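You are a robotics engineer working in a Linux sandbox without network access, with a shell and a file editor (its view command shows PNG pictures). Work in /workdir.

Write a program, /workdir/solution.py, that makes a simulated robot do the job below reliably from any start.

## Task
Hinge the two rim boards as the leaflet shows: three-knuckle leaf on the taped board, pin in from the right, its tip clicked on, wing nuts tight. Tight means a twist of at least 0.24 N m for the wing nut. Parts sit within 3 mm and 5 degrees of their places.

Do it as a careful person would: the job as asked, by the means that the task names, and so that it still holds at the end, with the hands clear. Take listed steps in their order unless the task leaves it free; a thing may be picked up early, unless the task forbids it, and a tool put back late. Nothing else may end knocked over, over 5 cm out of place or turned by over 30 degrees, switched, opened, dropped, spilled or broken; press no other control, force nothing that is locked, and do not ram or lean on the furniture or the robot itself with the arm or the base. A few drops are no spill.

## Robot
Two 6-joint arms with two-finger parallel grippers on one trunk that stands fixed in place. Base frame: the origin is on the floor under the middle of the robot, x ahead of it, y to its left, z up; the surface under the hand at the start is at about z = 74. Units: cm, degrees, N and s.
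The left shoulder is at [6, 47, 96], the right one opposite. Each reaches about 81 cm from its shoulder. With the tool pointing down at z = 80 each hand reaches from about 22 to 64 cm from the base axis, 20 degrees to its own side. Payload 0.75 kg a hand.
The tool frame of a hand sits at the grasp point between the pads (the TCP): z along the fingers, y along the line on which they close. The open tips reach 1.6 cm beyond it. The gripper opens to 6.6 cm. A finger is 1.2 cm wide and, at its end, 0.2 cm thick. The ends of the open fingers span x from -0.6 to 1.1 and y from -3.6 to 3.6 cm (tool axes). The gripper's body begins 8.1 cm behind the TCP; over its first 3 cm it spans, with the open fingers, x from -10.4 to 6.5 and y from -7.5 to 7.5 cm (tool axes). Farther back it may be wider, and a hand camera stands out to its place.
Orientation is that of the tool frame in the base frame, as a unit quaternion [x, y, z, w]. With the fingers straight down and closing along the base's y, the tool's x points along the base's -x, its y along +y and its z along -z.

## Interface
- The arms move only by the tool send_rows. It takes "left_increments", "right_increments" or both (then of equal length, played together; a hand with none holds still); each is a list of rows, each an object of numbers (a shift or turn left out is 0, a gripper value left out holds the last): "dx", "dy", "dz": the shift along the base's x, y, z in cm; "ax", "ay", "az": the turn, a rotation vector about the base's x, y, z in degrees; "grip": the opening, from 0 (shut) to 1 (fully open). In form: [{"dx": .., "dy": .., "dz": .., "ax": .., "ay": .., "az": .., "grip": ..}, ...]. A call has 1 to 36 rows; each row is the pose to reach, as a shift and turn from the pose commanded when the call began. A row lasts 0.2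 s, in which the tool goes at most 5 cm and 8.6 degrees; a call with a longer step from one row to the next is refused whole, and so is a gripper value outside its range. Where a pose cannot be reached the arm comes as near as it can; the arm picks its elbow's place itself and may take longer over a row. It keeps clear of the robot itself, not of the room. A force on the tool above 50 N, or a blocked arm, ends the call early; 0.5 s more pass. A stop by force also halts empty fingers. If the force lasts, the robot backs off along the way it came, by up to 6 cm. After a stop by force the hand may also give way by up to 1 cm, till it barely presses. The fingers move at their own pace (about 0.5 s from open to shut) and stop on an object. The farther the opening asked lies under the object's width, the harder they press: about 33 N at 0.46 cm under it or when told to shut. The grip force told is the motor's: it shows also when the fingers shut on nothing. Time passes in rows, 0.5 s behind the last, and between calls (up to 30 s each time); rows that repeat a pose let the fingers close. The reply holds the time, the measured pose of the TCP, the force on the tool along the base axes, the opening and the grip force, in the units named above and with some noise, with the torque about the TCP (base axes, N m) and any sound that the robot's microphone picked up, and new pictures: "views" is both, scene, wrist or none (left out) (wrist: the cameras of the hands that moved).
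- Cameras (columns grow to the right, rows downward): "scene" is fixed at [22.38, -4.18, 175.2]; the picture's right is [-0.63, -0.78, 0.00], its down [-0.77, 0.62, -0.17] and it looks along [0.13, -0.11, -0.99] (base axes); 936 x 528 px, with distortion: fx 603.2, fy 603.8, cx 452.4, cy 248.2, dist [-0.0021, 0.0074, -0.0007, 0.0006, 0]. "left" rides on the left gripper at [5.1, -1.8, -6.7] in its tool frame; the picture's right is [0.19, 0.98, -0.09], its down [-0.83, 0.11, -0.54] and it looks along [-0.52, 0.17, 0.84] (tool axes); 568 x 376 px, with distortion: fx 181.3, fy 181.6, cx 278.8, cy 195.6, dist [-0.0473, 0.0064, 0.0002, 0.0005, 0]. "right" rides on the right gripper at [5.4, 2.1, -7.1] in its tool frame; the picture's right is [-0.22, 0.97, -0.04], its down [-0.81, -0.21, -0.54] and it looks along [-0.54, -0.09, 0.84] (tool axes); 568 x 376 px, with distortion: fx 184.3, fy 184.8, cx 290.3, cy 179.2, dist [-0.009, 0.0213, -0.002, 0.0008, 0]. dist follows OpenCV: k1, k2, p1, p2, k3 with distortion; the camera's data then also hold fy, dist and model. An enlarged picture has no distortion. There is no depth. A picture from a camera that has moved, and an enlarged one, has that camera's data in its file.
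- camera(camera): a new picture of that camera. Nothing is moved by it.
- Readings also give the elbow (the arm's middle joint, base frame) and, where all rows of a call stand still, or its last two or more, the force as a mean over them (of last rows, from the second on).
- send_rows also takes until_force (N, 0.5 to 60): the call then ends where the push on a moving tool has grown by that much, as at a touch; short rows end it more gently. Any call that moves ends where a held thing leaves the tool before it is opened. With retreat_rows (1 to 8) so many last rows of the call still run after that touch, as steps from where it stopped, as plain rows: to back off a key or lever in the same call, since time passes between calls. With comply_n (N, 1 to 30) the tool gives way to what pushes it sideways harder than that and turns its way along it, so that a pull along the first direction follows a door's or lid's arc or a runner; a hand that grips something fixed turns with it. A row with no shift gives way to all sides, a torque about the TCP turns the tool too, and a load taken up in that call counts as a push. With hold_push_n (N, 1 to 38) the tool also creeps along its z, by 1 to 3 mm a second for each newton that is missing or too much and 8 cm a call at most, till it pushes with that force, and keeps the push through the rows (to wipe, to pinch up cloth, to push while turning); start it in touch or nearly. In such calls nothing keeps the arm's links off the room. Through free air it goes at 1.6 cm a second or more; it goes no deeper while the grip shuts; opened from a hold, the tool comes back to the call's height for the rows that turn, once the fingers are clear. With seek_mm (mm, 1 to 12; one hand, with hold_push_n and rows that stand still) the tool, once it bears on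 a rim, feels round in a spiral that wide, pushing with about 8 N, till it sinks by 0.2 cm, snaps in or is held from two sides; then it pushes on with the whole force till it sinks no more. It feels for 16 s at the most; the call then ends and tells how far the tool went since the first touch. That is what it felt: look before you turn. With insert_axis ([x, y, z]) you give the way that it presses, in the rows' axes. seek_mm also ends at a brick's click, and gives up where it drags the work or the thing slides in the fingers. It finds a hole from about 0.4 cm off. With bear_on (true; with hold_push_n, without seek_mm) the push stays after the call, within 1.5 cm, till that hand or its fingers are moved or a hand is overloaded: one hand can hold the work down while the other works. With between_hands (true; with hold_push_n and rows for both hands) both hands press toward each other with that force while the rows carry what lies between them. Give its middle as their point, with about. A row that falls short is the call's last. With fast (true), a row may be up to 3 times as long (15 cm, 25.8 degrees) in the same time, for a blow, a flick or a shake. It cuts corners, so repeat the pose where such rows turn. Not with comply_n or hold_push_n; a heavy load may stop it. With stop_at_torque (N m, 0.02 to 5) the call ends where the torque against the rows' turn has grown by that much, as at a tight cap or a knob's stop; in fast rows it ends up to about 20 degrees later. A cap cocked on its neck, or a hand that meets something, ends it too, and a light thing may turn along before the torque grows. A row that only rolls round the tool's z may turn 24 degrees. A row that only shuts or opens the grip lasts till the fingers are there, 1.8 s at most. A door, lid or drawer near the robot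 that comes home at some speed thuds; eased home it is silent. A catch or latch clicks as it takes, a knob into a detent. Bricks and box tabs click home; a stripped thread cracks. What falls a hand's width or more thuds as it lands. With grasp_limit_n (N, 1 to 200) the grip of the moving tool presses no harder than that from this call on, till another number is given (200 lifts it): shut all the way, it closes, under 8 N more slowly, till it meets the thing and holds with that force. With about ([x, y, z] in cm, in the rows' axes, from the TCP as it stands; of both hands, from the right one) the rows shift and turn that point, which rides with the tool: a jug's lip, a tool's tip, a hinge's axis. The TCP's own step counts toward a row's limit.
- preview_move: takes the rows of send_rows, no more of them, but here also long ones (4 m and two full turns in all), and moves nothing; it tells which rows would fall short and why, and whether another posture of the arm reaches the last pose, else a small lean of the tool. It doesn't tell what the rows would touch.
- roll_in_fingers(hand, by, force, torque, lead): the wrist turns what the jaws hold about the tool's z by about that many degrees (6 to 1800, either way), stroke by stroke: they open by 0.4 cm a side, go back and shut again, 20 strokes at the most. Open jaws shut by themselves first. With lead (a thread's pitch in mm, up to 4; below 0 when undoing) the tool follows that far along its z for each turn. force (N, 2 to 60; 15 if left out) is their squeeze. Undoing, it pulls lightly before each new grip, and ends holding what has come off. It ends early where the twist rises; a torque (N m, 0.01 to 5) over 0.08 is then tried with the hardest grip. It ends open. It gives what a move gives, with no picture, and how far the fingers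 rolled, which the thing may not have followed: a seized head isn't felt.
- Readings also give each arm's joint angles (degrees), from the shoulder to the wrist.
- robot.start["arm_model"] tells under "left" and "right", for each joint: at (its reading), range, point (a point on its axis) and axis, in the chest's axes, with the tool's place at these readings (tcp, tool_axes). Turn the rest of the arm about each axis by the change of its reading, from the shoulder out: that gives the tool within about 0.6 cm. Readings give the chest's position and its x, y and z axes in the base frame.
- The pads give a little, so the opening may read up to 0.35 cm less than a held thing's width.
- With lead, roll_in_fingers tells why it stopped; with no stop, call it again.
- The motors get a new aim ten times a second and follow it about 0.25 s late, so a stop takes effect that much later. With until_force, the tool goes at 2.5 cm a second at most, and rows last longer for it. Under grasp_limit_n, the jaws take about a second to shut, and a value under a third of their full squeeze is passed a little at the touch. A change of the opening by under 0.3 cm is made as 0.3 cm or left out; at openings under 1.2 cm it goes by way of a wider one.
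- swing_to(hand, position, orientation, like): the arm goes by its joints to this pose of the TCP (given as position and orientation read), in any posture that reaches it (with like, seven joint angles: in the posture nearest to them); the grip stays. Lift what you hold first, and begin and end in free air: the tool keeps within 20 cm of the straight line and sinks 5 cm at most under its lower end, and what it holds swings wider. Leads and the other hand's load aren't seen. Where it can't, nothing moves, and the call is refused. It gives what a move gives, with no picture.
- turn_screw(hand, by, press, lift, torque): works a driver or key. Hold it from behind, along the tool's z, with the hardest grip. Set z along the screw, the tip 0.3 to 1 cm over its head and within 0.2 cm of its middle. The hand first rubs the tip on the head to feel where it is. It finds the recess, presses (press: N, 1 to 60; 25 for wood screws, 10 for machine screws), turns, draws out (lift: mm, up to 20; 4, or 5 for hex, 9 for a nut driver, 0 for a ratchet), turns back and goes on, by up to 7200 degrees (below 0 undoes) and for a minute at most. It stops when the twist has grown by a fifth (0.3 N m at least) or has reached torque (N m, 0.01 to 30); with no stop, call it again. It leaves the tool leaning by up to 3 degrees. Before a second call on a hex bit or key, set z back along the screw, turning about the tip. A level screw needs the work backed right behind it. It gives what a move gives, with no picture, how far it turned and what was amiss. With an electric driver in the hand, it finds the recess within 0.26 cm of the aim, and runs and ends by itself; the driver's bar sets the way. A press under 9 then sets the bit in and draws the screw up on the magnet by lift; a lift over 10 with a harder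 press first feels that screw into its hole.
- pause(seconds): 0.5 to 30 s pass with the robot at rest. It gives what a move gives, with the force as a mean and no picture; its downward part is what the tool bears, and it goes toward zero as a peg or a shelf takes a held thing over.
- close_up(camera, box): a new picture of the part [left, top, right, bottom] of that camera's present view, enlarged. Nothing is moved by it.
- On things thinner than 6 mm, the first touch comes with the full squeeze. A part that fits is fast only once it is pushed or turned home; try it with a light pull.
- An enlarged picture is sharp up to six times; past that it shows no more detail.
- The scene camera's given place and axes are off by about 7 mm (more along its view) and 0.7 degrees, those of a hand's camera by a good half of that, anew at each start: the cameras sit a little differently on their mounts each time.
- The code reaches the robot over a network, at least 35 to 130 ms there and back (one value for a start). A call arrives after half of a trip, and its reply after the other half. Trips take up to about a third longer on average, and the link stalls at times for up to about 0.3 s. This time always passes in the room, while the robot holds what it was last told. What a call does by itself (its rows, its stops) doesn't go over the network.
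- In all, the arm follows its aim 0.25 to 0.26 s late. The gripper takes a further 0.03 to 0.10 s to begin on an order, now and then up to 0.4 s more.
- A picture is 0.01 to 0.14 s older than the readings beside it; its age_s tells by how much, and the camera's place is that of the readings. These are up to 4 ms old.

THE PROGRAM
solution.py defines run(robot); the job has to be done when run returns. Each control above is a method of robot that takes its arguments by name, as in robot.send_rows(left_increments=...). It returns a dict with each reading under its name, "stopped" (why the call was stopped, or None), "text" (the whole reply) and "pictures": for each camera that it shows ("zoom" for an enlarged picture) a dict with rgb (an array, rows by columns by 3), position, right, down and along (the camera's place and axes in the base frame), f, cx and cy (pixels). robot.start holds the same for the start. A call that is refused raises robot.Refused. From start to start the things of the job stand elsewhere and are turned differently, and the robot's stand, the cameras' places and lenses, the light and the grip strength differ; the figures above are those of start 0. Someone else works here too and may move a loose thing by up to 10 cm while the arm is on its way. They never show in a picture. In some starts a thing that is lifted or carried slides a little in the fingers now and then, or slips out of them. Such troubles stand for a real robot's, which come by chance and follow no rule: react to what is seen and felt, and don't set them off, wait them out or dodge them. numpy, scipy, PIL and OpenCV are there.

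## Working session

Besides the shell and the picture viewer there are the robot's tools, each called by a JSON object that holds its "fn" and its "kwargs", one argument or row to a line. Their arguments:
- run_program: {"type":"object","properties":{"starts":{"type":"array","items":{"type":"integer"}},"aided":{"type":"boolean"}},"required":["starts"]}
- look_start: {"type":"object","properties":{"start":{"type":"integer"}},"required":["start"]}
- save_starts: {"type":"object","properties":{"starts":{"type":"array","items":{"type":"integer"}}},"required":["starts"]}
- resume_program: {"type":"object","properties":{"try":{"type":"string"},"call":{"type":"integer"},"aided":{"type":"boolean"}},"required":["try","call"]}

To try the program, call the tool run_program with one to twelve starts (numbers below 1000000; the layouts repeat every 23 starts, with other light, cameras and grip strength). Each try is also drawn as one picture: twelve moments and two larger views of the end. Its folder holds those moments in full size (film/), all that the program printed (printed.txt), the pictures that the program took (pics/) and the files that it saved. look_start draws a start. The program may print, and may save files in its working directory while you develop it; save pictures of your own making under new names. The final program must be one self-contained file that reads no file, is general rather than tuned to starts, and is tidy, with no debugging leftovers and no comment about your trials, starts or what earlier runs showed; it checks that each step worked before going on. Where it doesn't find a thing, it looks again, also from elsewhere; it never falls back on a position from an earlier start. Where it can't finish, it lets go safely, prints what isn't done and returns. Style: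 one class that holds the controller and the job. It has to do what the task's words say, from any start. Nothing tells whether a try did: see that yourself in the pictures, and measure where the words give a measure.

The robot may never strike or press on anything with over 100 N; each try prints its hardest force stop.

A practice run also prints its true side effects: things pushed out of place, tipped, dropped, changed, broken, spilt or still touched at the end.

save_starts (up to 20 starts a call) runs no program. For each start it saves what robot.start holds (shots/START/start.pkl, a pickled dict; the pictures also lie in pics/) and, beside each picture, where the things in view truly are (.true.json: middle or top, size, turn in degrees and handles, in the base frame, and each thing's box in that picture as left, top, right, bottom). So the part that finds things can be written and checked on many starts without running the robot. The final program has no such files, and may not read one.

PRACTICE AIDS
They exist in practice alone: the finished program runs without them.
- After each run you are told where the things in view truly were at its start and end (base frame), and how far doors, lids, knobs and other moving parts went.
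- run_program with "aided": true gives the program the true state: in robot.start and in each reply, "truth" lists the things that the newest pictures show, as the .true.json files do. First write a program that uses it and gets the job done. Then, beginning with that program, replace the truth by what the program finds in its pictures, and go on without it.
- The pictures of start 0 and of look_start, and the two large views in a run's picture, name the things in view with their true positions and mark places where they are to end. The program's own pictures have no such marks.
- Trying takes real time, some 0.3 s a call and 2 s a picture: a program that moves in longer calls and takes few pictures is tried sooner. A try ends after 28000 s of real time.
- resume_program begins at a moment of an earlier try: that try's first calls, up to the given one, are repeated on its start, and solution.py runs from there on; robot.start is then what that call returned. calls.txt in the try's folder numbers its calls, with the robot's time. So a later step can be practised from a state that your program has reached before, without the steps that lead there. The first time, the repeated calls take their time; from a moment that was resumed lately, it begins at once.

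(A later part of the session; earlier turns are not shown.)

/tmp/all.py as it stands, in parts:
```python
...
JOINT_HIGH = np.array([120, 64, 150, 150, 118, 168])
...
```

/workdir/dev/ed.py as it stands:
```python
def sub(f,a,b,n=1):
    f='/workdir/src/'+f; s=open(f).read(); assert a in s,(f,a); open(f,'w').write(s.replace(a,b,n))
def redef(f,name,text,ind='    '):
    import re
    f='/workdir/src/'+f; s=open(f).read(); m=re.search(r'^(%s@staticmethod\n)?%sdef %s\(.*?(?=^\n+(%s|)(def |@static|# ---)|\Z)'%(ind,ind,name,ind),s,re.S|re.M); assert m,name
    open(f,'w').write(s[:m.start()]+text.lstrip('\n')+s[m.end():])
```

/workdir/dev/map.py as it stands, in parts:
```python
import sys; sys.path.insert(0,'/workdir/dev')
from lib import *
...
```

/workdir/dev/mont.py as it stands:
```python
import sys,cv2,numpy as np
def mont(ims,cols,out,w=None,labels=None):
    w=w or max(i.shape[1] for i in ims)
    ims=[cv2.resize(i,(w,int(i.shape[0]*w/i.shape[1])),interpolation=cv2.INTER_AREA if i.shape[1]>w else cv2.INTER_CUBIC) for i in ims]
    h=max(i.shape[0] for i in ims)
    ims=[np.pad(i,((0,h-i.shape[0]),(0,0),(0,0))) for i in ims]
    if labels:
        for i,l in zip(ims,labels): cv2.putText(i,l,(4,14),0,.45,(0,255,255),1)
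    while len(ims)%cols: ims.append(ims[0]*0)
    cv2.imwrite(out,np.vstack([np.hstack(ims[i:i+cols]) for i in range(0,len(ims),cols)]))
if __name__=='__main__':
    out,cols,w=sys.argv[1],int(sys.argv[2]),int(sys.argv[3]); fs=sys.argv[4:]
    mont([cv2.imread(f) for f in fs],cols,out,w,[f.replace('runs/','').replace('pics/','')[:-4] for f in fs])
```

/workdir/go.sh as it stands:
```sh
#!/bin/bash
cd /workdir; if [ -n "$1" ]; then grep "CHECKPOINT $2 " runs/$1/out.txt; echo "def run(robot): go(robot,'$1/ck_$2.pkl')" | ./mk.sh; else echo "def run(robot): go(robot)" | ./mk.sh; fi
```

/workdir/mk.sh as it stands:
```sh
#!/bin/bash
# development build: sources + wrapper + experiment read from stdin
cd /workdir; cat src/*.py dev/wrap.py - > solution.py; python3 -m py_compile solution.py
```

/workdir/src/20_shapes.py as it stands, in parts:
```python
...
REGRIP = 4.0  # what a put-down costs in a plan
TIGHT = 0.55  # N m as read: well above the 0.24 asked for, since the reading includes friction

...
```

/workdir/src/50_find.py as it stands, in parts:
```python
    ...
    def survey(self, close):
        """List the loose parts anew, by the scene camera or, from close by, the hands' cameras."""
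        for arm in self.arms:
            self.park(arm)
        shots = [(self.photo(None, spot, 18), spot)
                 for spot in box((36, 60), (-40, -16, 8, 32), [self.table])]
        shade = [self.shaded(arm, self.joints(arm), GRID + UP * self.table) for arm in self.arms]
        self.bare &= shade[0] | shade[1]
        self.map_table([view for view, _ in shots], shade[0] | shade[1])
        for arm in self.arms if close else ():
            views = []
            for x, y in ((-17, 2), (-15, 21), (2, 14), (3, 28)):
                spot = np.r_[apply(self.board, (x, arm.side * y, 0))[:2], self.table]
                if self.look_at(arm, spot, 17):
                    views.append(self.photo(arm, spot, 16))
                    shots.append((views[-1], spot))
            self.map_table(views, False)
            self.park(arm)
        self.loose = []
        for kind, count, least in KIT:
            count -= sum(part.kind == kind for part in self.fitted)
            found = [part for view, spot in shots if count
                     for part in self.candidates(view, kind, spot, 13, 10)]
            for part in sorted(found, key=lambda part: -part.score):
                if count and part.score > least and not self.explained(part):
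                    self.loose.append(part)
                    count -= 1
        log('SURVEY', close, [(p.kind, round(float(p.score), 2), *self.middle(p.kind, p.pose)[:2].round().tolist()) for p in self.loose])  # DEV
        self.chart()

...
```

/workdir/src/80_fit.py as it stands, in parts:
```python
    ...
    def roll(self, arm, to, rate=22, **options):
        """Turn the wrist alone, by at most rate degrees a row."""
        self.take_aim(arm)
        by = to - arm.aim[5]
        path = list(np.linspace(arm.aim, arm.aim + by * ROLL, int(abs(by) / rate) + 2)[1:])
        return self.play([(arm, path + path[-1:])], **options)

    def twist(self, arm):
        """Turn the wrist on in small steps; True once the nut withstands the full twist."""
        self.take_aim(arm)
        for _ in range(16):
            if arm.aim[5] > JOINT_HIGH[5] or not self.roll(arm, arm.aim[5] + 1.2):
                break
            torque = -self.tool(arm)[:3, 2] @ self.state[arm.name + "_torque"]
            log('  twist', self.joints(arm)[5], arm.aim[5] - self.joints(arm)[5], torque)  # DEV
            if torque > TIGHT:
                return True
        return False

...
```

```bash
cd /workdir && cat > /tmp/e.py <<'E'
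import sys; sys.path.insert(0,'/workdir/dev')
from ed import *
sub('20_shapes.py','TIGHT = 0.55','TIGHT = 0.7')
sub('80_fit.py','''        for _ in range(16):
            if arm.aim[5] > JOINT_HIGH[5] or not self.roll(arm, arm.aim[5] + 1.2):''','''        for _ in range(24):
            if arm.aim[5] > JOINT_HIGH[5] or not self.roll(arm, arm.aim[5] + 1.6):''')
E
python3 /tmp/e.py; cat > s.sh <<'E'
#!/bin/bash
# anomalies of the last N runs
cd /workdir; for d in $(ls -d runs/* | tail -${1:-1}); do echo "== $d"; grep -E "GHOST|LOST|FAILED|UNLOAD|Stopped|Error|REFUSED|plan .* inf|END|force|blocked|out of reach|could not|SURVEY|ends|heard|NOTE" $d/out.txt | sed -E 's/; the commanded pose is now the measured one//; s/SURVEY (True|False) .*/SURVEY \1/; s/stopped in //' | tr -s ' ' | cut -c1-110 | tr '\n' '|' | cut -c1-${2:-700}; echo; done
E
chmod +x s.sh; ./go.sh
```

```text
(no output)
```

{"fn": "run_program", "kwargs": {
  "starts": [0,1,3,8,11,12],
  "aided": true
}}

```text
start 0: the program did not end by itself; ended at 2299 s after 1626 calls; force stops 1, the hardest at 50 N; side effects: none; picture: runs/034_start0/film.png
truly, at the start (base frame, cm): three-knuckle stage hinge leaf middle [39.2, 6.2, 76.5], turned 98.0 degrees; two-knuckle stage hinge leaf middle [49.8, 1.9, 76.5], turned 103.0 degrees; ball-head pin middle [32.1, -16.1, 75.4], turned -29.0 degrees; pin tip middle [38.1, -4.3, 74.7], turned 93.0 degrees; wing nut middle [38.1, -30.6, 74.6], turned 141.0 degrees; wing nut middle [27.6, -30.3, 74.6], turned 11.0 degrees; wing nut middle [46.8, -37.0, 74.6], turned -66.0 degrees; wing nut middle [51.3, -44.2, 74.6], turned -33.0 degrees; pin rest middle [32.0, -16.3, 74.9], turned -119.0 degrees; leaf rest middle [45.0, 3.4, 74.9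], turned -110.0 degrees; cross screwdriver middle [47.0, 15.8, 75.4], turned -44.0 degrees; cross-head screw middle [54.7, 22.8, 75.9], turned -79.0 degrees; wedge middle [44.0, 30.8, 74.8], turned -55.0 degrees; cross-head screw middle [58.0, 23.4, 75.9], turned -79.0 degrees; screw block middle [59.7, 23.7, 74.9], turned -79.0 degrees
truly, at the end (base frame, cm): three-knuckle stage hinge leaf middle [49.4, -16.6, 78.4], turned -103.0 degrees; two-knuckle stage hinge leaf middle [45.1, -15.7, 78.4], turned -102.0 degrees; ball-head pin middle [47.2, -16.4, 78.5], turned 167.0 degrees; pin tip middle [48.5, -10.8, 78.5], turned -12.0 degrees; wing nut middle [49.9, -19.7, 78.8], turned 139.0 degrees; wing nut middle [44.6, -12.6, 78.8], turned -24.0 degrees; wing nut middle [51.1, -14.1, 78.8], turned -95.0 degrees; wing nut middle [41.0, -12.1, 78.6], turned 146.0 degrees; cross-head screw middle [54.7, 22.8, 75.9], turned -79.0 degrees; cross screwdriver middle [47.0, 15.8, 75.4], turned -44.0 degrees; cross-head screw middle [58.0, 23.4, 75.9], turned -79.0 degrees; screw block middle [59.7, 23.7, 74.9], turned -79.0 degrees; leaf rest middle [44.9, 3.3, 74.9], turned -109.0 degrees; cross-head screw middle [64.8, 24.7, 75.9], turned -79.0 degrees; wedge middle [44.0, 30.8, 74.8], turned -55.0 degrees; leaflet middle [71.3, -15.5, 86.7], turned -93.0 degrees

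start 1: the program ran to its end; ended at 1360 s after 817 calls; force stops 2, the hardest at 50 N; side effects: none; picture: runs/034_start1/film.png
truly, at the start (base frame, cm): three-knuckle stage hinge leaf middle [43.2, 21.3, 76.7], turned -55.0 degrees; two-knuckle stage hinge leaf middle [55.3, 18.2, 76.7], turned 89.0 degrees; ball-head pin middle [29.5, -1.2, 75.7], turned -4.0 degrees; pin tip middle [35.8, 11.2, 75.1], turned -10.0 degrees; wing nut middle [30.2, -11.8, 74.8], turned 17.0 degrees; wing nut middle [35.1, -18.7, 74.8], turned 77.0 degrees; wing nut middle [40.1, -9.8, 74.8], turned -75.0 degrees; wing nut middle [39.3, -22.1, 74.8], turned -93.0 degrees; pin rest middle [29.4, -1.5, 75.1], turned -94.0 degrees; leaf rest middle [49.5, 19.5, 75.1], turned -108.0 degrees; cross screwdriver middle [49.4, 30.1, 75.7], turned -14.0 degrees; leaflet middle [66.5, -3.2, 86.8], turned -104.0 degrees; cross-head screw middle [52.8, 36.7, 76.1], turned -100.0 degrees; cross-head screw middle [56.2, 36.1, 76.1], turned -100.0 degrees
truly, at the end (base frame, cm): three-knuckle stage hinge leaf middle [47.7, -2.0, 78.8], turned -104.0 degrees; two-knuckle stage hinge leaf middle [43.4, -0.9, 78.8], turned -104.0 degrees; ball-head pin middle [45.5, -1.8, 78.9], turned 166.0 degrees; pin tip middle [46.9, 3.9, 78.9], turned -14.0 degrees; wing nut middle [30.2, -11.8, 74.8], turned 17.0 degrees; wing nut middle [49.7, 0.5, 79.2], turned -3.0 degrees; wing nut middle [40.1, -9.8, 74.8], turned -75.0 degrees; wing nut middle [39.3, -22.1, 74.8], turned -93.0 degrees; wedge middle [47.3, 47.1, 75.0], turned -7.0 degrees; eye hook middle [46.9, 61.3, 76.3], turned -62.0 degrees; cross-head screw middle [52.8, 36.7, 76.1], turned -100.0 degrees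; cross screwdriver middle [49.4, 30.1, 75.7], turned -14.0 degrees; cross-head screw middle [56.2, 36.1, 76.1], turned -100.0 degrees; screw block middle [58.0, 35.8, 75.1], turned -100.0 degrees; cross-head screw middle [59.7, 35.5, 76.1], turned -100.0 degrees; leaf rest middle [49.5, 19.5, 75.1], turned -108.0 degrees

start 3: the program ran to its end; ended at 1417 s after 810 calls; force stops 4, the hardest at 50 N; side effects: none; picture: runs/034_start3/film.png
truly, at the start (base frame, cm): three-knuckle stage hinge leaf middle [36.3, 24.9, 76.8], turned -56.0 degrees; two-knuckle stage hinge leaf middle [46.2, 27.0, 76.8], turned 76.0 degrees; ball-head pin middle [40.4, -15.1, 75.8], turned 1.0 degrees; pin tip middle [35.9, 5.9, 75.1], turned 147.0 degrees; wing nut middle [50.2, -16.9, 75.0], turned -45.0 degrees; wing nut middle [32.1, -9.4, 75.2], turned -50.0 degrees; wing nut middle [59.3, -9.6, 75.0], turned 49.0 degrees; wing nut middle [64.7, -19.3, 75.0], turned 33.0 degrees; pin rest middle [40.4, -15.4, 75.3], turned -89.0 degrees; leaf rest middle [41.4, 25.7, 75.2], turned -84.0 degrees; cross screwdriver middle [39.8, 34.1, 75.8], turned 10.0 degrees; screw block middle [40.5, 44.2, 75.3], turned -81.0 degrees
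truly, at the end (base frame, cm): three-knuckle stage hinge leaf middle [51.1, 4.1, 78.7], turned -79.0 degrees; two-knuckle stage hinge leaf middle [47.0, 3.4, 78.7], turned -79.0 degrees; ball-head pin middle [49.5, 1.3, 78.8], turned -168.0 degrees; pin tip middle [35.9, 5.9, 75.1], turned 147.0 degrees; wing nut middle [50.2, -16.9, 75.0], turned -45.0 degrees; wing nut middle [32.1, -9.4, 75.2], turned -50.0 degrees; wing nut middle [59.3, -9.6, 75.0], turned 49.0 degrees; wing nut middle [64.7, -19.3, 75.0], turned 33.0 degrees; cross-head screw middle [35.5, 43.4, 76.2], turned -81.0 degrees; wedge middle [30.2, 54.5, 75.2], turned 25.0 degrees; cross-head screw middle [38.8, 43.9, 76.2], turned -81.0 degrees; cross-head screw middle [42.1, 44.4, 76.2], turned -81.0 degrees; screw block middle [40.5, 44.2, 75.3], turned -81.0 degrees; cross-head screw middle [45.5, 44.9, 76.2], turned -81.0 degrees; cross screwdriver middle [39.8, 34.1, 75.8], turned 10.0 degrees; eye hook middle [28.2, 67.2, 76.4], turned -77.0 degrees

start 8: the program did not end by itself; ended at 2068 s after 1300 calls; force stops 0; side effects: none; picture: runs/034_start8/film.png
truly, at the start (base frame, cm): three-knuckle stage hinge leaf middle [35.0, 25.6, 77.1], turned -102.0 degrees; two-knuckle stage hinge leaf middle [46.4, 25.2, 77.1], turned 76.0 degrees; ball-head pin middle [32.2, 0.8, 76.1], turned -14.0 degrees; pin tip middle [28.1, -8.3, 75.4], turned 118.0 degrees; wing nut middle [47.3, -10.9, 75.3], turned -45.0 degrees; wing nut middle [33.3, -8.9, 75.3], turned -75.0 degrees; wing nut middle [41.9, -5.3, 75.5], turned -168.0 degrees; wing nut middle [40.6, -10.9, 75.3], turned -20.0 degrees; leaf rest middle [40.3, 25.1, 75.5], turned -96.0 degrees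; pin rest middle [32.1, 0.6, 75.6], turned -104.0 degrees; cross screwdriver middle [44.3, 34.1, 76.1], turned 0.0 degrees; cross-head screw middle [39.4, 42.2, 76.6], turned -98.0 degrees; cross-head screw middle [42.8, 41.7, 76.6], turned -98.0 degrees; cross-head screw middle [36.0, 42.6, 76.6], turned -98.0 degrees; cross-head screw middle [46.1, 41.3, 76.6], turned -98.0 degrees; screw block middle [41.1, 41.9, 75.6], turned -98.0 degrees
truly, at the end (base frame, cm): three-knuckle stage hinge leaf middle [49.3, 4.7, 79.1], turned -83.0 degrees; two-knuckle stage hinge leaf middle [45.0, 4.1, 79.1], turned -83.0 degrees; ball-head pin middle [47.2, 4.1, 79.2], turned -173.0 degrees; pin tip middle [46.5, 9.7, 79.2], turned -173.0 degrees; wing nut middle [55.5, 8.3, 79.0], turned 56.0 degrees; wing nut middle [50.8, 2.0, 79.5], turned -91.0 degrees; wing nut middle [48.9, 24.5, 76.3], turned -9.0 degrees; wing nut middle [50.1, 7.6, 79.5], turned -119.0 degrees; cross screwdriver middle [44.3, 34.1, 76.1], turned 0.0 degrees; cross-head screw middle [46.1, 41.3, 76.6], turned -98.0 degrees; cross-head screw middle [42.8, 41.7, 76.6], turned -98.0 degrees; cross-head screw middle [39.4, 42.2, 76.6], turned -98.0 degrees; screw block middle [41.1, 41.9, 75.6], turned -98.0 degrees; cross-head screw middle [36.0, 42.6, 76.6], turned -98.0 degrees; leaf rest middle [40.3, 25.1, 75.5], turned -96.0 degrees; wedge middle [32.1, 50.9, 75.5], turned 19.0 degrees

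start 11: the program ran to its end; ended at 337 s after 177 calls; force stops 0; side effects: none; picture: runs/034_start11/film.png
truly, at the start (base frame, cm): three-knuckle stage hinge leaf middle [42.8, 12.8, 76.5], turned 101.0 degrees; two-knuckle stage hinge leaf middle [52.8, 20.3, 76.5], turned -63.0 degrees; ball-head pin middle [32.2, -12.2, 75.5], turned -176.0 degrees; pin tip middle [33.6, 4.6, 74.9], turned -140.0 degrees; wing nut middle [39.1, -9.4, 74.6], turned 30.0 degrees; wing nut middle [47.7, -19.7, 74.6], turned -180.0 degrees; wing nut middle [54.3, -13.9, 74.6], turned 160.0 degrees; wing nut middle [43.4, -17.1, 74.6], turned -89.0 degrees; pin rest middle [32.3, -12.4, 74.9], turned -86.0 degrees; leaf rest middle [48.0, 16.4, 74.8], turned -55.0 degrees; cross screwdriver middle [48.0, 30.3, 75.5], turned -6.0 degrees
truly, at the end (base frame, cm): three-knuckle stage hinge leaf middle [55.1, -0.9, 78.7], turned -94.0 degrees; two-knuckle stage hinge leaf middle [52.8, 20.3, 76.5], turned -63.0 degrees; ball-head pin middle [32.2, -12.2, 75.5], turned -176.0 degrees; pin tip middle [33.6, 4.6, 74.9], turned -140.0 degrees; wing nut middle [39.1, -9.4, 74.6], turned 30.0 degrees; wing nut middle [47.7, -19.7, 74.6], turned -180.0 degrees; wing nut middle [54.3, -13.9, 74.6], turned 160.0 degrees; wing nut middle [43.4, -17.1, 74.6], turned -89.0 degrees; wedge middle [43.5, 44.5, 74.8], turned -29.0 degrees; eye hook middle [39.3, 67.2, 76.2], turned -79.0 degrees; cross screwdriver middle [48.0, 30.3, 75.5], turned -6.0 degrees; cross-head screw middle [53.1, 39.0, 76.0], turned -84.0 degrees; cross-head screw middle [56.8, 39.4, 76.0], turned -84.0 degrees; screw block middle [58.6, 39.6, 75.0], turned -84.0 degrees; cross-head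 screw middle [60.5, 39.8, 76.0], turned -84.0 degrees; pin rest middle [32.3, -12.4, 74.9], turned -86.0 degrees

start 12: the program did not end by itself; ended at 507 s after 255 calls; force stops 0; side effects: none; picture: runs/034_start12/film.png
truly, at the start (base frame, cm): three-knuckle stage hinge leaf middle [55.6, 16.9, 77.2], turned -131.0 degrees; two-knuckle stage hinge leaf middle [67.2, 16.4, 77.2], turned 83.0 degrees; ball-head pin middle [37.4, -13.0, 76.2], turned -6.0 degrees; pin tip middle [46.0, 7.1, 75.6], turned -65.0 degrees; wing nut middle [49.1, -16.9, 75.4], turned -118.0 degrees; wing nut middle [41.7, -24.3, 75.4], turned -6.0 degrees; wing nut middle [56.0, -14.1, 75.4], turned 40.0 degrees; wing nut middle [60.1, -30.0, 75.4], turned -174.0 degrees; pin rest middle [37.6, -13.6, 75.7], turned -148.0 degrees; cross screwdriver middle [57.6, 26.1, 76.2], turned -11.0 degrees; leaf rest middle [62.0, 16.3, 75.6], turned -93.0 degrees; cross-head screw middle [54.1, 35.8, 76.7], turned -114.0 degrees; cross-head screw middle [57.3, 34.4, 76.7], turned -114.0 degrees; cross-head screw middle [60.5, 33.0, 76.7], turned -114.0 degrees; screw block middle [58.9, 33.7, 75.7], turned -114.0 degrees
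truly, at the end (base frame, cm): three-knuckle stage hinge leaf middle [57.6, -5.3, 79.3], turned -99.0 degrees; two-knuckle stage hinge leaf middle [56.0, -16.5, 75.6], turned -137.0 degrees; ball-head pin middle [37.4, -13.0, 76.2], turned -6.0 degrees; pin tip middle [46.0, 7.1, 75.6], turned -65.0 degrees; wing nut middle [49.1, -16.9, 75.4], turned -118.0 degrees; wing nut middle [41.7, -24.3, 75.4], turned -6.0 degrees; wing nut middle [56.9, -13.5, 75.4], turned 25.0 degrees; wing nut middle [60.1, -30.0, 75.4], turned -174.0 degrees; cross screwdriver middle [57.6, 26.1, 76.2], turned -11.0 degrees; cross-head screw middle [60.5, 33.0, 76.7], turned -114.0 degrees; leaf rest middle [62.0, 16.3, 75.6], turned -93.0 degrees; cross-head screw middle [57.3, 34.4, 76.7], turned -114.0 degrees; screw block middle [58.9, 33.7, 75.7], turned -114.0 degrees; cross-head screw middle [54.1, 35.8, 76.7], turned -114.0 degrees; wedge middle [48.5, 43.4, 75.6], turned 21.0 degrees; leaflet middle [87.2, 43.7, 88.5], turned -99.0 degrees
```

```bash
cd /workdir; ./s.sh 6 1100; for s in 0 8 12; do tail -3 runs/034_start$s/printed.txt; tail -2 runs/034_start$s/out.txt|cut -c1-200; tail -1 runs/034_start$s/calls.txt | cut -c1-200; done; df -h /workdir | tail -1; free -m | head -2
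```

```text
== runs/034_start0
#78 SURVEY False|#265 OFFER FAILED pin|#330 OFFER FAILED pin|#395 OFFER FAILED pin|#463 OFFER FAILED pin|#463 UNLOAD pin|#478 SURVEY False|#545 OFFER FAILED pin| #785 ['row 2 (right hand): the force on the tool passed its limit at 50 N (the readings are from after the st|#795 ends 0.398| #874 ['row 1 (left hand): the arm was blocked (hand on something outside)']|#884 ends 0.334| #950 ['heard: snap']|#959 ends 0.194|#1028 OFFER FAILED nut|#1057 OFFER FAILED nut|#1057 UNLOAD nut|#1072 SURVEY False|#1297 OFFER FAILED nut|#1473 OFFER FAILED nut|#1491 OFFER FAILED nut|#1610 SURVEY False|

== runs/034_start1
#78 SURVEY False| #266 ['row 7 (left hand): the force on the tool passed its limit at 50 N (the readings are from after the sto| #273 ['row 17 (left hand): the force on the tool passed its limit at 50 N (the readings are from after the st|#283 GHOST tip [38.61 11.4 79.61]|#293 SURVEY False| #389 ['heard: snap']| raise RuntimeError("a wing nut does not run down its stud")|RuntimeError: a wing nut does not run down its stud|Stopped: a wing nut does not run down its stud.|#817 END 4 t 1360.0 real 1208|

== runs/034_start11
#78 SURVEY False|#146 plan leaf2 inf left 5.454 45.062 None|#148 plan leaf2 inf left 5.454 45.094 None|#150 plan leaf2 inf left 5.454 45.242 None|#152 plan leaf2 inf left 5.454 45.164 None|#154 plan leaf2 inf left 5.454 45.122 None|#156 plan leaf2 inf left 5.454 45.272 None|#158 plan leaf2 inf left 5.454 45.288 None|#160 plan leaf2 inf left 5.454 45.214 None|#162 plan leaf2 inf left 5.454 45.278 None|#164 plan leaf2 inf left 5.454 45.187 None|#166 plan leaf2 inf left 5.454 44.972 None|#168 plan leaf2 inf left 5.454 45.015 None|#170 plan leaf2 inf left 5.454 45.119 None|#172 plan leaf2 inf left 5.454 44.874 None|#174 plan leaf2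 inf left 5.454 44.793 None|#176 plan leaf2 inf left 5.454 45.133 None| raise RuntimeError(f"the {NAMES[kind]} could not be picked up")|RuntimeError: the two-knuckle leaf could not be picked up|Stopped: the two-knuckle leaf could not be picked up.|#177 END 1 t 337.2 real 343|

== runs/034_start12
#78 SURVEY False|#182 UNLOAD leaf2|#192 SURVEY False|#197 GHOST leaf2 [46.58 -7.21 75.56]|#206 SURVEY False|#211 GHOST leaf2 [46.36 -6.99 77.36]|#220 SURVEY False|#222 GHOST leaf2 [ 55.58 -16.86 75.56]|#231 SURVEY False|#239 SURVEY False|

== runs/034_start3
#77 SURVEY False|#79 GHOST leaf3 [ 46.78 -29.68 75.19]|#88 SURVEY False|#90 GHOST leaf3 [36.86 26.49 75.19]|#99 SURVEY False|#101 GHOST leaf3 [ 35.56 -31.44 75.19]|#110 SURVEY False|#112 GHOST leaf3 [ 45.68 -31.22 76.99]|#121 SURVEY False|#161 OFFER FAILED leaf3|#195 GHOST leaf2 [ 46.78 -29.68 75.19]|#204 SURVEY False|#206 GHOST leaf2 [47. 28.93 75.19]|#215 SURVEY False|#217 GHOST leaf2 [ 35.78 -31.44 75.19]|#226 SURVEY False|#228 GHOST leaf2 [ 45.68 -31.22 76.99]|#237 SURVEY False|#239 GHOST leaf2 [ 32.05 -32.32 75.19]|#248 SURVEY False|#250 GHOST leaf2 [ 48.98 -29.02 75.19]|#259 SURVEY False|#261 GHOST leaf2 [ 48.74 -31.21 75.19]|#270 SURVEY False|#284 UNLOAD leaf2|#294 SURVEY False|#296 GHOST leaf2 [ 41.5 -30.56 75.19]|#305 SURVEY False|#307 GHOST leaf2 [ 42.82 -30.34 75.19]|#316 SURVEY False|#318 GHOST leaf2 [ 39.74 -30.78 75.19]|#327 SURVEY False|#329 GHOST leaf2 [ 37.32 -31.22 75.19]|#338 SURVEY False|#340 GHOST leaf2 [ 48.33 -30.56 76.99]|#349 SURVEY False|#351 GHOST leaf2 [ 47.64 -32.75 76.99]|#360 SURVEY False|#362 GHOST leaf2 [ 34.91 -32.98 76.99]|#371 SURVEY False| #530 ['

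== runs/034_start8
#78 SURVEY False|#163 OFFER FAILED leaf2|#342 UNLOAD tip|#357 SURVEY False| #460 ['heard: snap']|#545 OFFER FAILED nut|#801 OFFER FAILED nut|#802 UNLOAD nut|#811 SURVEY False|#852 UNLOAD nut|#868 SURVEY False|#1111 GHOST nut [52.32 7.28 75.76]|#1120 SURVEY False|#1125 GHOST nut [53.16 1.4 75.76]|#1134 SURVEY False|#1139 GHOST nut [57.88 8.04 75.5 ]|#1148 SURVEY False|#1174 LOST AT PICK|#1180 GHOST nut [42.08 -5.56 75.55]|#1189 SURVEY False|#1230 OFFER FAILED nut|#1255 OFFER FAILED nut|#1256 UNLOAD nut|#1265 SURVEY False|#1267 GHOST nut [49.57 24.29 75.5 ]|#1276 SURVEY False|#1284 SURVEY False|

#1601 CHECKPOINT s7 t 2275.2 real 1778
#1610 SURVEY False []
1626 2299.0 s close_up
#1276 SURVEY False []
#1284 SURVEY False []
1300 2068.1 s close_up
#231 SURVEY False [('pin', 0.92, 37.0, -13.0), ('nut', 0.77, 41.0, -24.0), ('nut', 0.77, 49.0, -17.0), ('nut', 0.75, 60.0, -30.0), ('tip', 1.03, 45.0, 7.0)]
#239 SURVEY False [('pin', 0.92, 37.0, -13.0), ('nut', 0.77, 41.0, -24.0), ('nut', 0.77, 49.0, -17.0), ('nut', 0.74, 60.0, -30.0), ('tip', 1.03, 45.0, 7.0)]
255 506.6 s close_up
/dev/vda        252G  3.5G   78G   5% /
               total        used        free      shared  buff/cache   available
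Mem:            3983         314        3497          13         393        3669
```

```bash
cd /workdir && sed -i 's/self.map_table(views, False)/self.map_table(views, np.False_)/' src/50_find.py; cat > l.sh <<'E'
#!/bin/bash
# log lines of a run between two call numbers; montage of the overlays in that range
cd /workdir; d=runs/$1; awk -v a=$2 -v b=$3 '{n=$1; sub("#","",n); if (n+0>=a && n+0<=b) print}' $d/out.txt | grep -vE "${4:-creep|twist}" | tr -s ' ' | cut -c1-170
f=$(ls $d/o/*.jpg | awk -F/ -v a=$2 -v b=$3 '{n=substr($NF,1,4)+0; if (n>=a && n<=b) print}' | tail -${5:-8}); [ -n "$f" ] && python3 dev/mont.py dev/a.jpg 4 360 $f
E
chmod +x l.sh; ./l.sh 034_start0 180 268 twist
```

```text
#180 creep 0.318 [-0.08 -0.06 0. ] 0.177
#181 creep 0.149 [-0.02 -0.01 0. ] 0.0
#182 creep 0.118 [-0.05 -0.04 0. ] 0.088
#183 creep 0.018 [-0.02 -0.03 0. ] 0.026
#184 load leaf2 1.08 0.734 [-0.02 0.06 0.01 0.48 0.27 0.24]
#189 locate leaf2 [-0.06 -0.06 -0.48 -1.82 -0.29 0.02] 0.813
#189 CHECKPOINT s2 t 358.2 real 369
#191 sight pin 0.596 0.596 [ 0.15 -0. -0.16 -1. 0.56 1.77] h 1.27 [-1. -0. -0.05]
#191 plan pin 1.303 right 1.456 16.748 None
#193 sight pin 0.739 0.742 [ 0.05 0.07 0.07 3.03 -1.58 -0.2 ] h 1.341 [-1. 0. 0.]
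#200 at grip [ 0.08 -0.02 0.04 -0.11 -0.01 -0.44]
#203 load pin 1.35 0.865 [-0.09 -0.02 -0.03 -0.14 -0.44 -0.61]
#205 load pin 1.35 0.733 [-0.04 0. -0.05 -0.2 -5.37 -1.75]
#207 locate leaf3 [-0.03 0.03 -0.01 -0.04 -0.23 0.08] 0.904
#209 creep 2.273 [-0.1 0.02 -0.13] 0.0
#210 creep 2.274 [-0.1 0.02 -0.12] 0.03
#211 creep 2.225 [-0.09 0.02 -0.1 ] 0.0
#212 creep 2.173 [-0.05 0.01 -0.05] 0.0
#213 creep 2.038 [ 0.01 -0. -0. ] 0.0
#214 creep 1.907 [ 0.08 -0.02 0.08] 0.0
#215 creep 1.805 [ 0.1 -0.02 0.1 ] 0.0
#216 creep 1.739 [-0.01 0. 0.12] 0.0
#217 creep 1.742 [-0.01 0. 0.11] 0.03
#218 creep 1.632 [ 0.05 -0.01 0.13] 0.0
#219 creep 1.59 [ 0.06 -0.01 0.07] 0.0
#220 creep 1.548 [ 0.03 -0.01 0.01] 0.0
#221 creep 1.421 [-0.04 0.01 -0.07] 0.0
#222 creep 1.418 [-0.05 0.01 -0.07] 0.026
#223 creep 1.375 [ 0. -0. -0.03] 0.0
#224 creep 1.224 [ 0.06 -0.01 -0.01] 0.0
#225 creep 1.224 [ 0.06 -0.01 -0.01] 0.03
#226 creep 1.207 [ 0.03 -0.01 0.01] 0.025
#227 creep 1.034 [-0.06 0.01 0.01] 0.0
#228 creep 0.927 [-0.07 0.02 0.01] 0.0
#229 creep 0.925 [-0.08 0.02 0.01] 0.026
#230 creep 0.9 [-0.04 0.01 0.01] 0.005
#231 creep 0.887 [-0.03 0.01 0.04] 0.128
#232 creep 0.882 [-0.04 0.01 0.06] 0.269
#233 creep 0.882 [-0.04 0.01 0.06] 0.299
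#234 creep 0.879 [-0.03 0.01 0.08] 0.323
#235 creep 0.879 [-0.03 0.01 0.08] 0.353
#236 creep 0.883 [-0.02 0.01 0.08] 0.503
#237 creep 0.875 [-0.04 0.01 0.07] 0.526
#238 creep 0.875 [-0.04 0.01 0.07] 0.556
#239 creep 0.879 [-0.02 0. 0.06] 0.586
#240 creep 0.872 [-0.03 0.01 0.06] 0.729
#241 creep 0.876 [-0.01 0. 0.09] 0.759
#242 creep 0.871 [ 0. -0. 0.06] 0.788
#243 creep 0.881 [ 0. -0. 0.07] 0.818
#243 creep 1.619 [ 0. -0. 0.07] 0.0
#244 creep 1.62 [ 0.01 -0. 0.08] 0.03
#245 creep 1.626 [ 0.04 -0.01 0.07] 0.06
#246 creep 1.653 [ 0.06 -0.01 0.02] 0.09
#247 creep 1.644 [ 0.08 -0.02 0.02] 0.49
#248 creep 1.644 [ 0.11 -0.02 0.02] 0.52
#249 creep 1.647 [ 0.13 -0.03 0.02] 0.55
#250 creep 1.647 [ 0.13 -0.03 0.02] 0.58
#251 creep 1.634 [ 0.17 -0.04 -0.04] 0.98
#252 creep 1.592 [ 0.13 -0.03 -0.05] 0.957
#253 creep 1.55 [ 0.1 -0.02 -0.08] 0.902
#254 creep 1.495 [ 0.06 -0.01 -0.07] 0.822
#255 creep 1.196 [-0.22 0.05 -0.09] 0.624
#256 creep 1.205 [-0.27 0.06 -0.11] 0.654
#257 creep 1.192 [-0.25 0.05 0.01] 0.677
#258 creep 1.104 [-0.17 0.04 0.13] 0.53
#259 creep 0.822 [ 0.13 -0.03 0.38] 0.366
#260 creep 0.81 [ 0.13 -0.03 0.38] 0.372
#261 creep 0.741 [ 0.12 -0.03 0.39] 0.265
#262 creep 0.602 [ 0.23 -0.05 0.4 ] 0.017
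#263 creep 0.232 [ 0.06 -0.01 0.34] 0.0
#264 creep 0.182 [ 0.07 -0.02 0.14] 0.0
#265 creep 0.035 [ 0.05 -0.01 0.12] 0.0
#265 OFFER FAILED pin
#267 load pin 1.32 0.659 [-0.1 -0.03 0.08 0.31 -4.22 1.52]
```

View /workdir/dev/a.jpg

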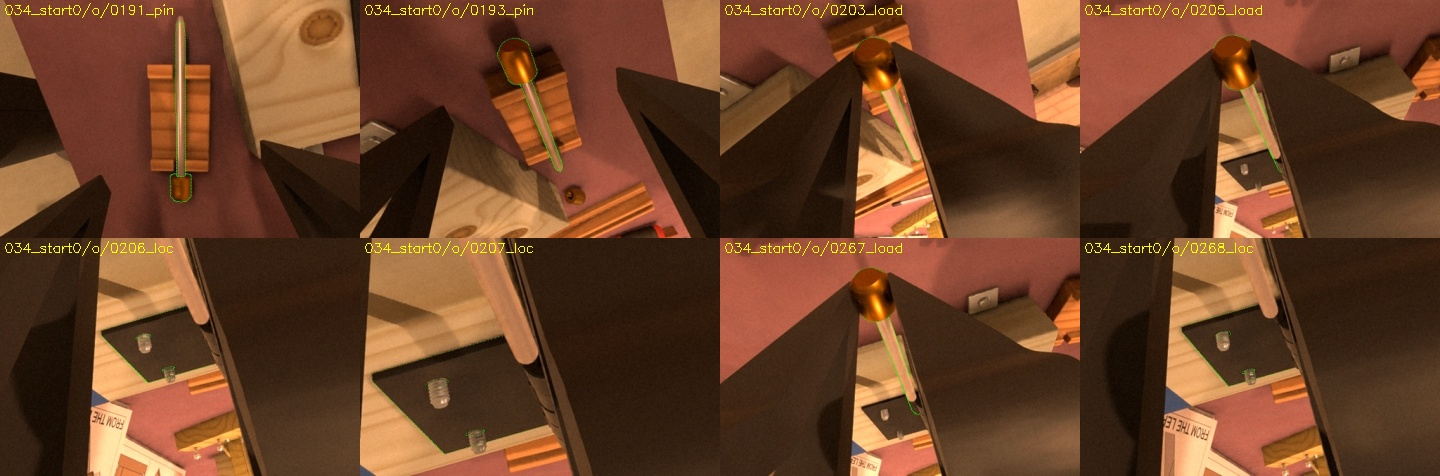

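```bash
cd /workdir && ./l.sh 034_start0 640 960 'creep|twist|locate leaf|at grip|at drop|sight' 8 | awk '/squeeze/{k++; if (k%3) next} {print}' | cut -c1-150
```

```text
#648 pin short 0.144
#653 locate tip [ 0.03 -0.15 -0.12 -25.51 -87.94 2.46] 0.804
#653 CHECKPOINT s3 t 789.0 real 727
#655 plan tip 4.102 right 1.456 12.909 None
#670 load tip 1.35 0.978 [ 0.01 0.03 -0.04 0.08 -0.58 -0.57]
#672 load tip 1.35 0.949 [ 0. 0. -0.01 0. -0.64 -0.07]
#702 tip short -0.011
#707 locate tip [ 0.01 -0.05 -0.04 -21.21 -93.09 0.13] 0.796
#708 bear left 2.411 [ 0.98 -0. 0.87] [0.96 0. 0.29]
#710 locate tip [-0.16 -0.11 0.06 0.18 0.22 0.16] 0.81
#735 bear right 0.375 [ 0.98 -0. 0.87] [ 0.98 -0. 0.19]
#737 locate tip [-0.02 -0.97 0.09 0.94 -0.32 2.13] 0.711
#777 squeeze [-4. 4.] [ 0.23 -0.02 0.06] [-0.02 0.03 -0. ] [-0. 14. 2.] [-11. -28. 8.]
#780 squeeze [-10. 10.] [ 0.13 -0.22 0.01] [-0.03 0.06 0.02] [ 4. 17. 6.] [-14. -38. 7.]
#783 squeeze [-16. 16.] [ 0.18 -0.25 -0.01] [-0.03 0.05 -0. ] [ 6. 20. 9.] [-15. -45. 6.]
 #785 ['stopped in row 2 (right hand): the force on the tool passed its limit at 50 N (the readings are from after the stop); the commanded pose is no
#794 locate tip [ 0.26 0.43 -0.01 2.5 -1.05 -7.27] 0.74
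#795 locate tip [ 0.1 1.14 0.01 -0.04 -0.01 -1.29] 0.854
#795 ends 0.398
#796 locate tip [-0. 0. -0. -0.18 0.07 -0.13] 0.716
#797 bear left 2.411 [ 0.98 -0. 0.87] [0.96 0. 0.29]
#799 locate tip [-0.02 -0. -0.03 -2.59 1.28 -0.7 ] 0.811
#828 bear right 0.375 [ 0.98 -0. 0.87] [ 0.98 -0. 0.19]
#830 locate tip [-0.03 -0.43 -0.05 -1.79 0.43 1.33] 0.729
#864 squeeze [-2. 2.] [ 0.09 -0. -0.02] [-0.02 0. -0.02] [-11. 21. 6.] [ -9. -18. 2.]
#867 squeeze [-8. 8.] [ 0.17 -0.01 -0.03] [-0.03 0.03 -0.03] [ 4. 13. 9.] [-10. -24. 2.]
#870 squeeze [-14. 14.] [ 0.2 -0.06 -0.01] [ 0.01 0.04 -0.03] [-8. 33. 10.] [ -7. -29. 1.]
#873 squeeze [-20. 20.] [ 0.25 -0.04 -0.02] [-0.03 0.09 -0.03] [-4. 35. 9.] [ -9. -38. 1.]
 #874 ['stopped in row 1 (left hand): the arm was blocked (hand on something outside); the commanded pose is now the measured one']
#883 locate tip [-0.07 -0.28 0.05 1.32 -0.14 1.1 ] 0.748
#884 locate tip [-0.04 0.21 0.02 -0.22 -0.02 -0.59] 0.746
#884 ends 0.334
#885 locate tip [ 0.01 0. -0.03 0.95 -0.5 0.37] 0.71
#886 bear left 2.411 [ 0.98 -0. 0.87] [0.96 0. 0.29]
#888 locate tip [ 0.02 0.01 0.01 -1.83 0.57 -1.14] 0.759
#920 bear right 0.375 [ 0.98 -0. 0.87] [ 0.98 -0. 0.19]
#922 locate tip [ 0.12 -0.2 -0.04 -0.13 0.07 1.73] 0.812
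#947 squeeze [-4. 4.] [-0.05 0.16 -0.04] [0. 0.18 0.06] [6. 7. 3.] [ -9. -19. 2.]
 #950 ['heard: snap']
#950 squeeze [-10. 10.] [-0.01 0.13 0. ] [0. 0.21 0.02] [-1. 19. 2.] [ -7. -22. 4.]
#958 locate tip [ 0.01 0.1 0.01 1.54 -0.38 5.81] 0.725
#959 locate tip [ 0.05 0.43 0.07 2.46 -0.56 -1.89] 0.847
#959 ends 0.194
#959 CHECKPOINT s4 t 1122.3 real 1038
```

```bash
cd /workdir && ./l.sh 034_start0 712 776 'locate' 8 | awk '{k++; if (k%3==0) print}' | cut -c1-60 | tr '\n' ';'; echo; awk '$1>=745 && $1<=785 && $2==-1 {printf "%d:%.0f,%.0f,%.0f ", $1,$15,$16,$17}' runs/034_start0/lags.txt; echo;  grep -hE "squeeze|bear|tip short|plan tip" runs/034_start{1,8}/out.txt | tr -s ' ' | cut -c1-130 | awk '/squeeze/{k++; if (k%2) next} {print}'; python3 dev/mont.py dev/a.jpg 4 360 runs/034_start0/o/{0653,0707,0710,0737,0794,0795,0958,0959}_loc.jpg
```

```text
#718 creep 0.696 [-0.04 0.01 0. ] 0.0;#721 creep 0.324 [-0.03 0.01 0.01] 0.0;#724 creep 0.191 [-0.09 0.02 0.1 ] 0.047;#727 creep 0.186 [-0.06 0.01 0.1 ] 0.247;#730 creep 0.181 [ 0. -0. 0.09] 0.433;#733 creep 0.101 [-0.02 0. -0.02] 0.378;#735 bear right 0.375 [ 0.98 -0. 0.87] [ 0.98 -0. 0.19];#743 creep 1.937 [-0.15 0.03 -0.03] 0.0;#746 creep 1.639 [ 0.04 -0.01 -0.05] 0.01;#749 creep 1.539 [-0. 0. 0.09] 0.0;#752 creep 1.295 [-0.07 0.02 0.04] 0.003;#755 creep 1.277 [ 0.03 -0.01 0.01] 0.175;#758 creep 1.097 [-0.02 0. 0.03] 0.268;#761 creep 0.968 [-0.08 0.02 0.03] 0.338;#764 creep 0.866 [ 0.01 -0. 0.05] 0.344;#767 creep 0.574 [-0.03 0.01 0.03] 0.211;#770 creep 0.308 [-0.02 0. 0.01] 0.129;#773 creep 0.206 [-0.04 0.01 0.03] 0.376;#775 squeeze [0. 0.] [0. 0. 0.] [0. 0. 0.] [-8. 18. 4.] [-12;
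745:-3,-1,4 746:-5,-2,2 747:-6,-3,3 748:-8,-4,3 749:-10,-5,2 750:-9,-4,2 751:-10,-5,3 752:-10,-5,1 753:-9,-5,1 754:-9,-6,0 755:-8,-6,2 756:-10,-8,1 757:-11,-9,3 758:-12,-9,2 759:-12,-10,1 760:-13,-12,3 761:-13,-10,3 762:-11,-11,3 763:-10,-11,3 764:-12,-12,2 765:-13,-12,2 766:-13,-13,3 767:-15,-15,3 768:-13,-15,3 769:-14,-15,3 770:-13,-15,2 771:-16,-16,4 772:-14,-18,4 773:-16,-18,3 774:-16,-20,4 775:-16,-21,4 776:-19,-24,6 777:-16,-25,8 778:-20,-30,7 779:-22,-34,7 780:-21,-34,7 781:-18,-32,7 782:-21,-37,7 783:-24,-40,6 784:-20,-41,8 
#251 plan tip 8.153 left 1.505 40.21 (array([38.88, 13.24, 75.11]), 100, 63)
#295 plan tip 2.74 left 1.505 24.441 None
#310 bear right 0.439 [0.98 0. 0.87] [ 0.98 -0. 0.19]
#382 tip short 0.537
#383 squeeze [-2. 2.] [-0.03 -0.05 -0. ] [ 0.06 -0.05 0.02] [4. 8. 3.] [-1. -9. 3.]
#385 squeeze [-6. 6.] [-0.04 -0.17 0.02] [ 0.12 -0.07 -0. ] [-5. 16. 1.] [ -3. -17. 6.]
#387 squeeze [-10. 10.] [-0.06 -0.33 0.06] [ 0.11 -0.06 -0.01] [-4. 19. -0.] [ -1. -19. 6.]
#389 squeeze [-14. 14.] [-0.04 -0.57 0.15] [-0.06 0.12 0.03] [ 4. 17. 0.] [ -0. -26. 4.]
#327 plan tip 2.425 left 1.46 27.049 None
#359 plan tip 2.049 left 1.46 24.114 None
#377 bear right 0.632 [ 0.98 -0. 0.87] [0.98 0. 0.19]
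#456 tip short 0.038
#457 squeeze [-2. 2.] [-0.05 -0.04 0. ] [ 0.01 -0.07 -0.01] [-7. 22. 2.] [ -7. -19. 5.]
#459 squeeze [-6. 6.] [-0.05 -0.13 -0.01] [-0.02 -0.09 -0.01] [-7. 24. 4.] [ -8. -21. 4.]
```

View /workdir/dev/a.jpg

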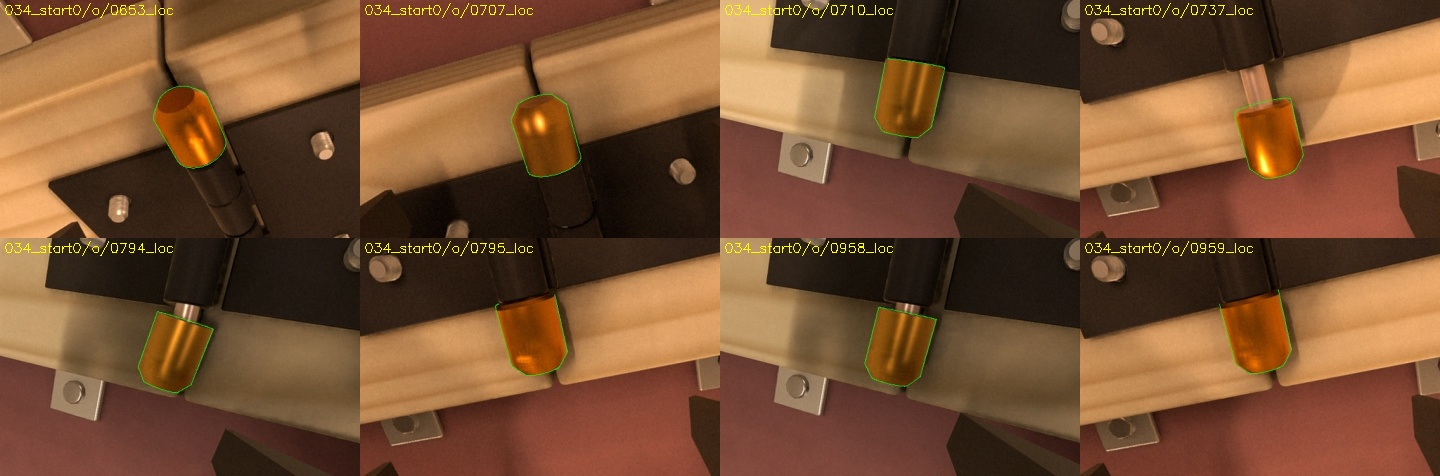

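```bash
cd /workdir && grep -hE "nut on|nut pull|FAILED nut|UNLOAD nut|fork|tight" runs/034_start{0,1,8}/out.txt | tr -s ' ' | cut -c1-100 | tr '\n' ';'; echo; ./l.sh 034_start0 1005 1060 'creep|twist|at grip|sight'; ./l.sh 034_start1 440 530 'creep|twist|at grip|at drop|sight' 8 | cut -c1-120
```

```text
#1025 nut on [-0.05 0.03 -0.13];#1027 nut pull 65 [-0.53 0.85 0.47] 0.474;#1028 OFFER FAILED nut;#1055 nut on [ 0.09 0.07 -0.17];#1056 nut pull 0 [0.06 0.14 0.28] 0.449;#1057 OFFER FAILED nut;#1057 UNLOAD nut;#1129 nut on [ 0.04 -0.02 -0.1 ];#1131 nut pull 10 [-0.04 -0.02 -0.1 ] 0.028;#1135 fork right 0;#1236 tight at 0.285;#1293 nut on [0.08 0.13 0.44];#1296 nut pull 95 [0.31 0.08 0.83] 0.626;#1297 OFFER FAILED nut;#1323 nut on [ 0.03 0.02 -0.1 ];#1326 nut pull 95 [-0.1 0.05 -0.12] 0.009;#1330 fork right 0;#1415 tight at 0.333;#1469 nut on [0.08 0. 0.43];#1472 nut pull 85 [0.09 0.05 0.86] 0.537;#1473 OFFER FAILED nut;#1487 nut on [0.06 0.01 0.54];#1490 nut pull 85 [-0.07 0. 1.08] 0.567;#1491 OFFER FAILED nut;#1506 nut on [ 0.03 0.04 -0.11];#1509 nut pull 90 [ 0.05 0. -0.16] 0.019;#1513 fork right 0;#1601 tight at 0.352;#456 nut on [ 0.02 -0. -0.09];#458 nut pull 25 [-0.03 -0. -0.11] 0.01;#462 fork right 18; steps.append((f"{row} {hand} wing nut tight", lambda x=x, y=y: self.fit_nut(x, y)));Not done: far left wing nut tight; far right wing nut tight; near left wing nut tight; near right wi;#542 nut on [ 0.12 0.02 -0.02];#544 nut pull 15 [ 0.27 -0.11 0.55] 0.531;#545 OFFER FAILED nut;#575 nut on [ 0.17 -0.02 0.07];#577 nut pull 15 [0.11 0.01 0.07] 0.036;#581 fork left 4;#738 tight at 0.323;#797 nut on [-0.15 -0.05 0.08];#800 nut pull 10 [-0.15 0.18 0.44] 0.641;#801 OFFER FAILED nut;#802 UNLOAD nut;#852 UNLOAD nut;#897 nut on [ 0.03 -0.04 0.02];#899 nut pull 15 [ 0. -0.11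 0.07] 0.047;#903 fork left 20;#1106 tight at 0.379;#1227 nut on [0.13 0.07 0.86];#1229 nut pull 20 [-0.25 0.11 1.19] 0.473;#1230 OFFER FAILED nut;#1251 nut on [ 0.03 -0.03 0.14];#1254 nut pull 20 [-0.37 0.07 0.35] 0.312;#1255 OFFER FAILED nut;#1256 UNLOAD nut;
#1025 nut on [-0.05 0.03 -0.13]
#1027 nut pull 65 [-0.53 0.85 0.47] 0.474
#1028 OFFER FAILED nut
#1030 load nut 0.21 0.535 [ -0.06 0.01 -0.28 -12.06 -1. -13.26]
#1032 locate board [ 0.03 0.01 -0.09 -0.24 0.08 0.01] 0.809
#1055 nut on [ 0.09 0.07 -0.17]
#1056 nut pull 0 [0.06 0.14 0.28] 0.449
#1057 OFFER FAILED nut
#1057 UNLOAD nut
#1060 at drop [-0.07 0.14 0.23 -0.04 -0.19 -0.06]
#441 load nut 3.19 0.948 [ 0.02 0.01 -0.03 -0.64 0.1 -0.24]
#443 locate board [ 0.04 0.03 0.02 -0.06 -0.07 0.05] 0.978
#456 nut on [ 0.02 -0. -0.09]
#458 nut pull 25 [-0.03 -0. -0.11] 0.01
#462 fork right 18
#464 locate nut [-0.03 0.02 -0.13 -0.17 0.48 0.28] 0.945
#467 stroke 0 True -100 215 0.696 0.11
#470 locate nut [ 0.01 0.1 -0.02 -0.25 0.51 0.05] 0.88
#473 stroke 1 True -66 397 0.636 0.092
#478 stroke 2 True -65 577 0.586 0.043
#483 stroke 3 True -65 756 0.536 0.129
#488 stroke 4 True -65 937 0.486 0.109
#491 locate nut [-0.01 0.01 0. -0.31 0.51 -3.92] 0.904
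#494 stroke 5 True -61 1113 0.436 0.102
#499 stroke 6 True -65 1293 0.387 0.064
#504 stroke 7 True -65 1472 0.337 0.076
#509 stroke 8 True -65 1652 0.287 0.11
#512 locate nut [ 0.01 0. -0.01 -0.17 0.66 6.7 ] 0.914
#515 stroke 9 True -72 1840 0.237 0.085
#522 stroke 10 True -65 2019 0.185 0.088
#528 locate nut [ 0.06 -0.14 -0.07 -0.18 -0.29 84.46] 0.875
```

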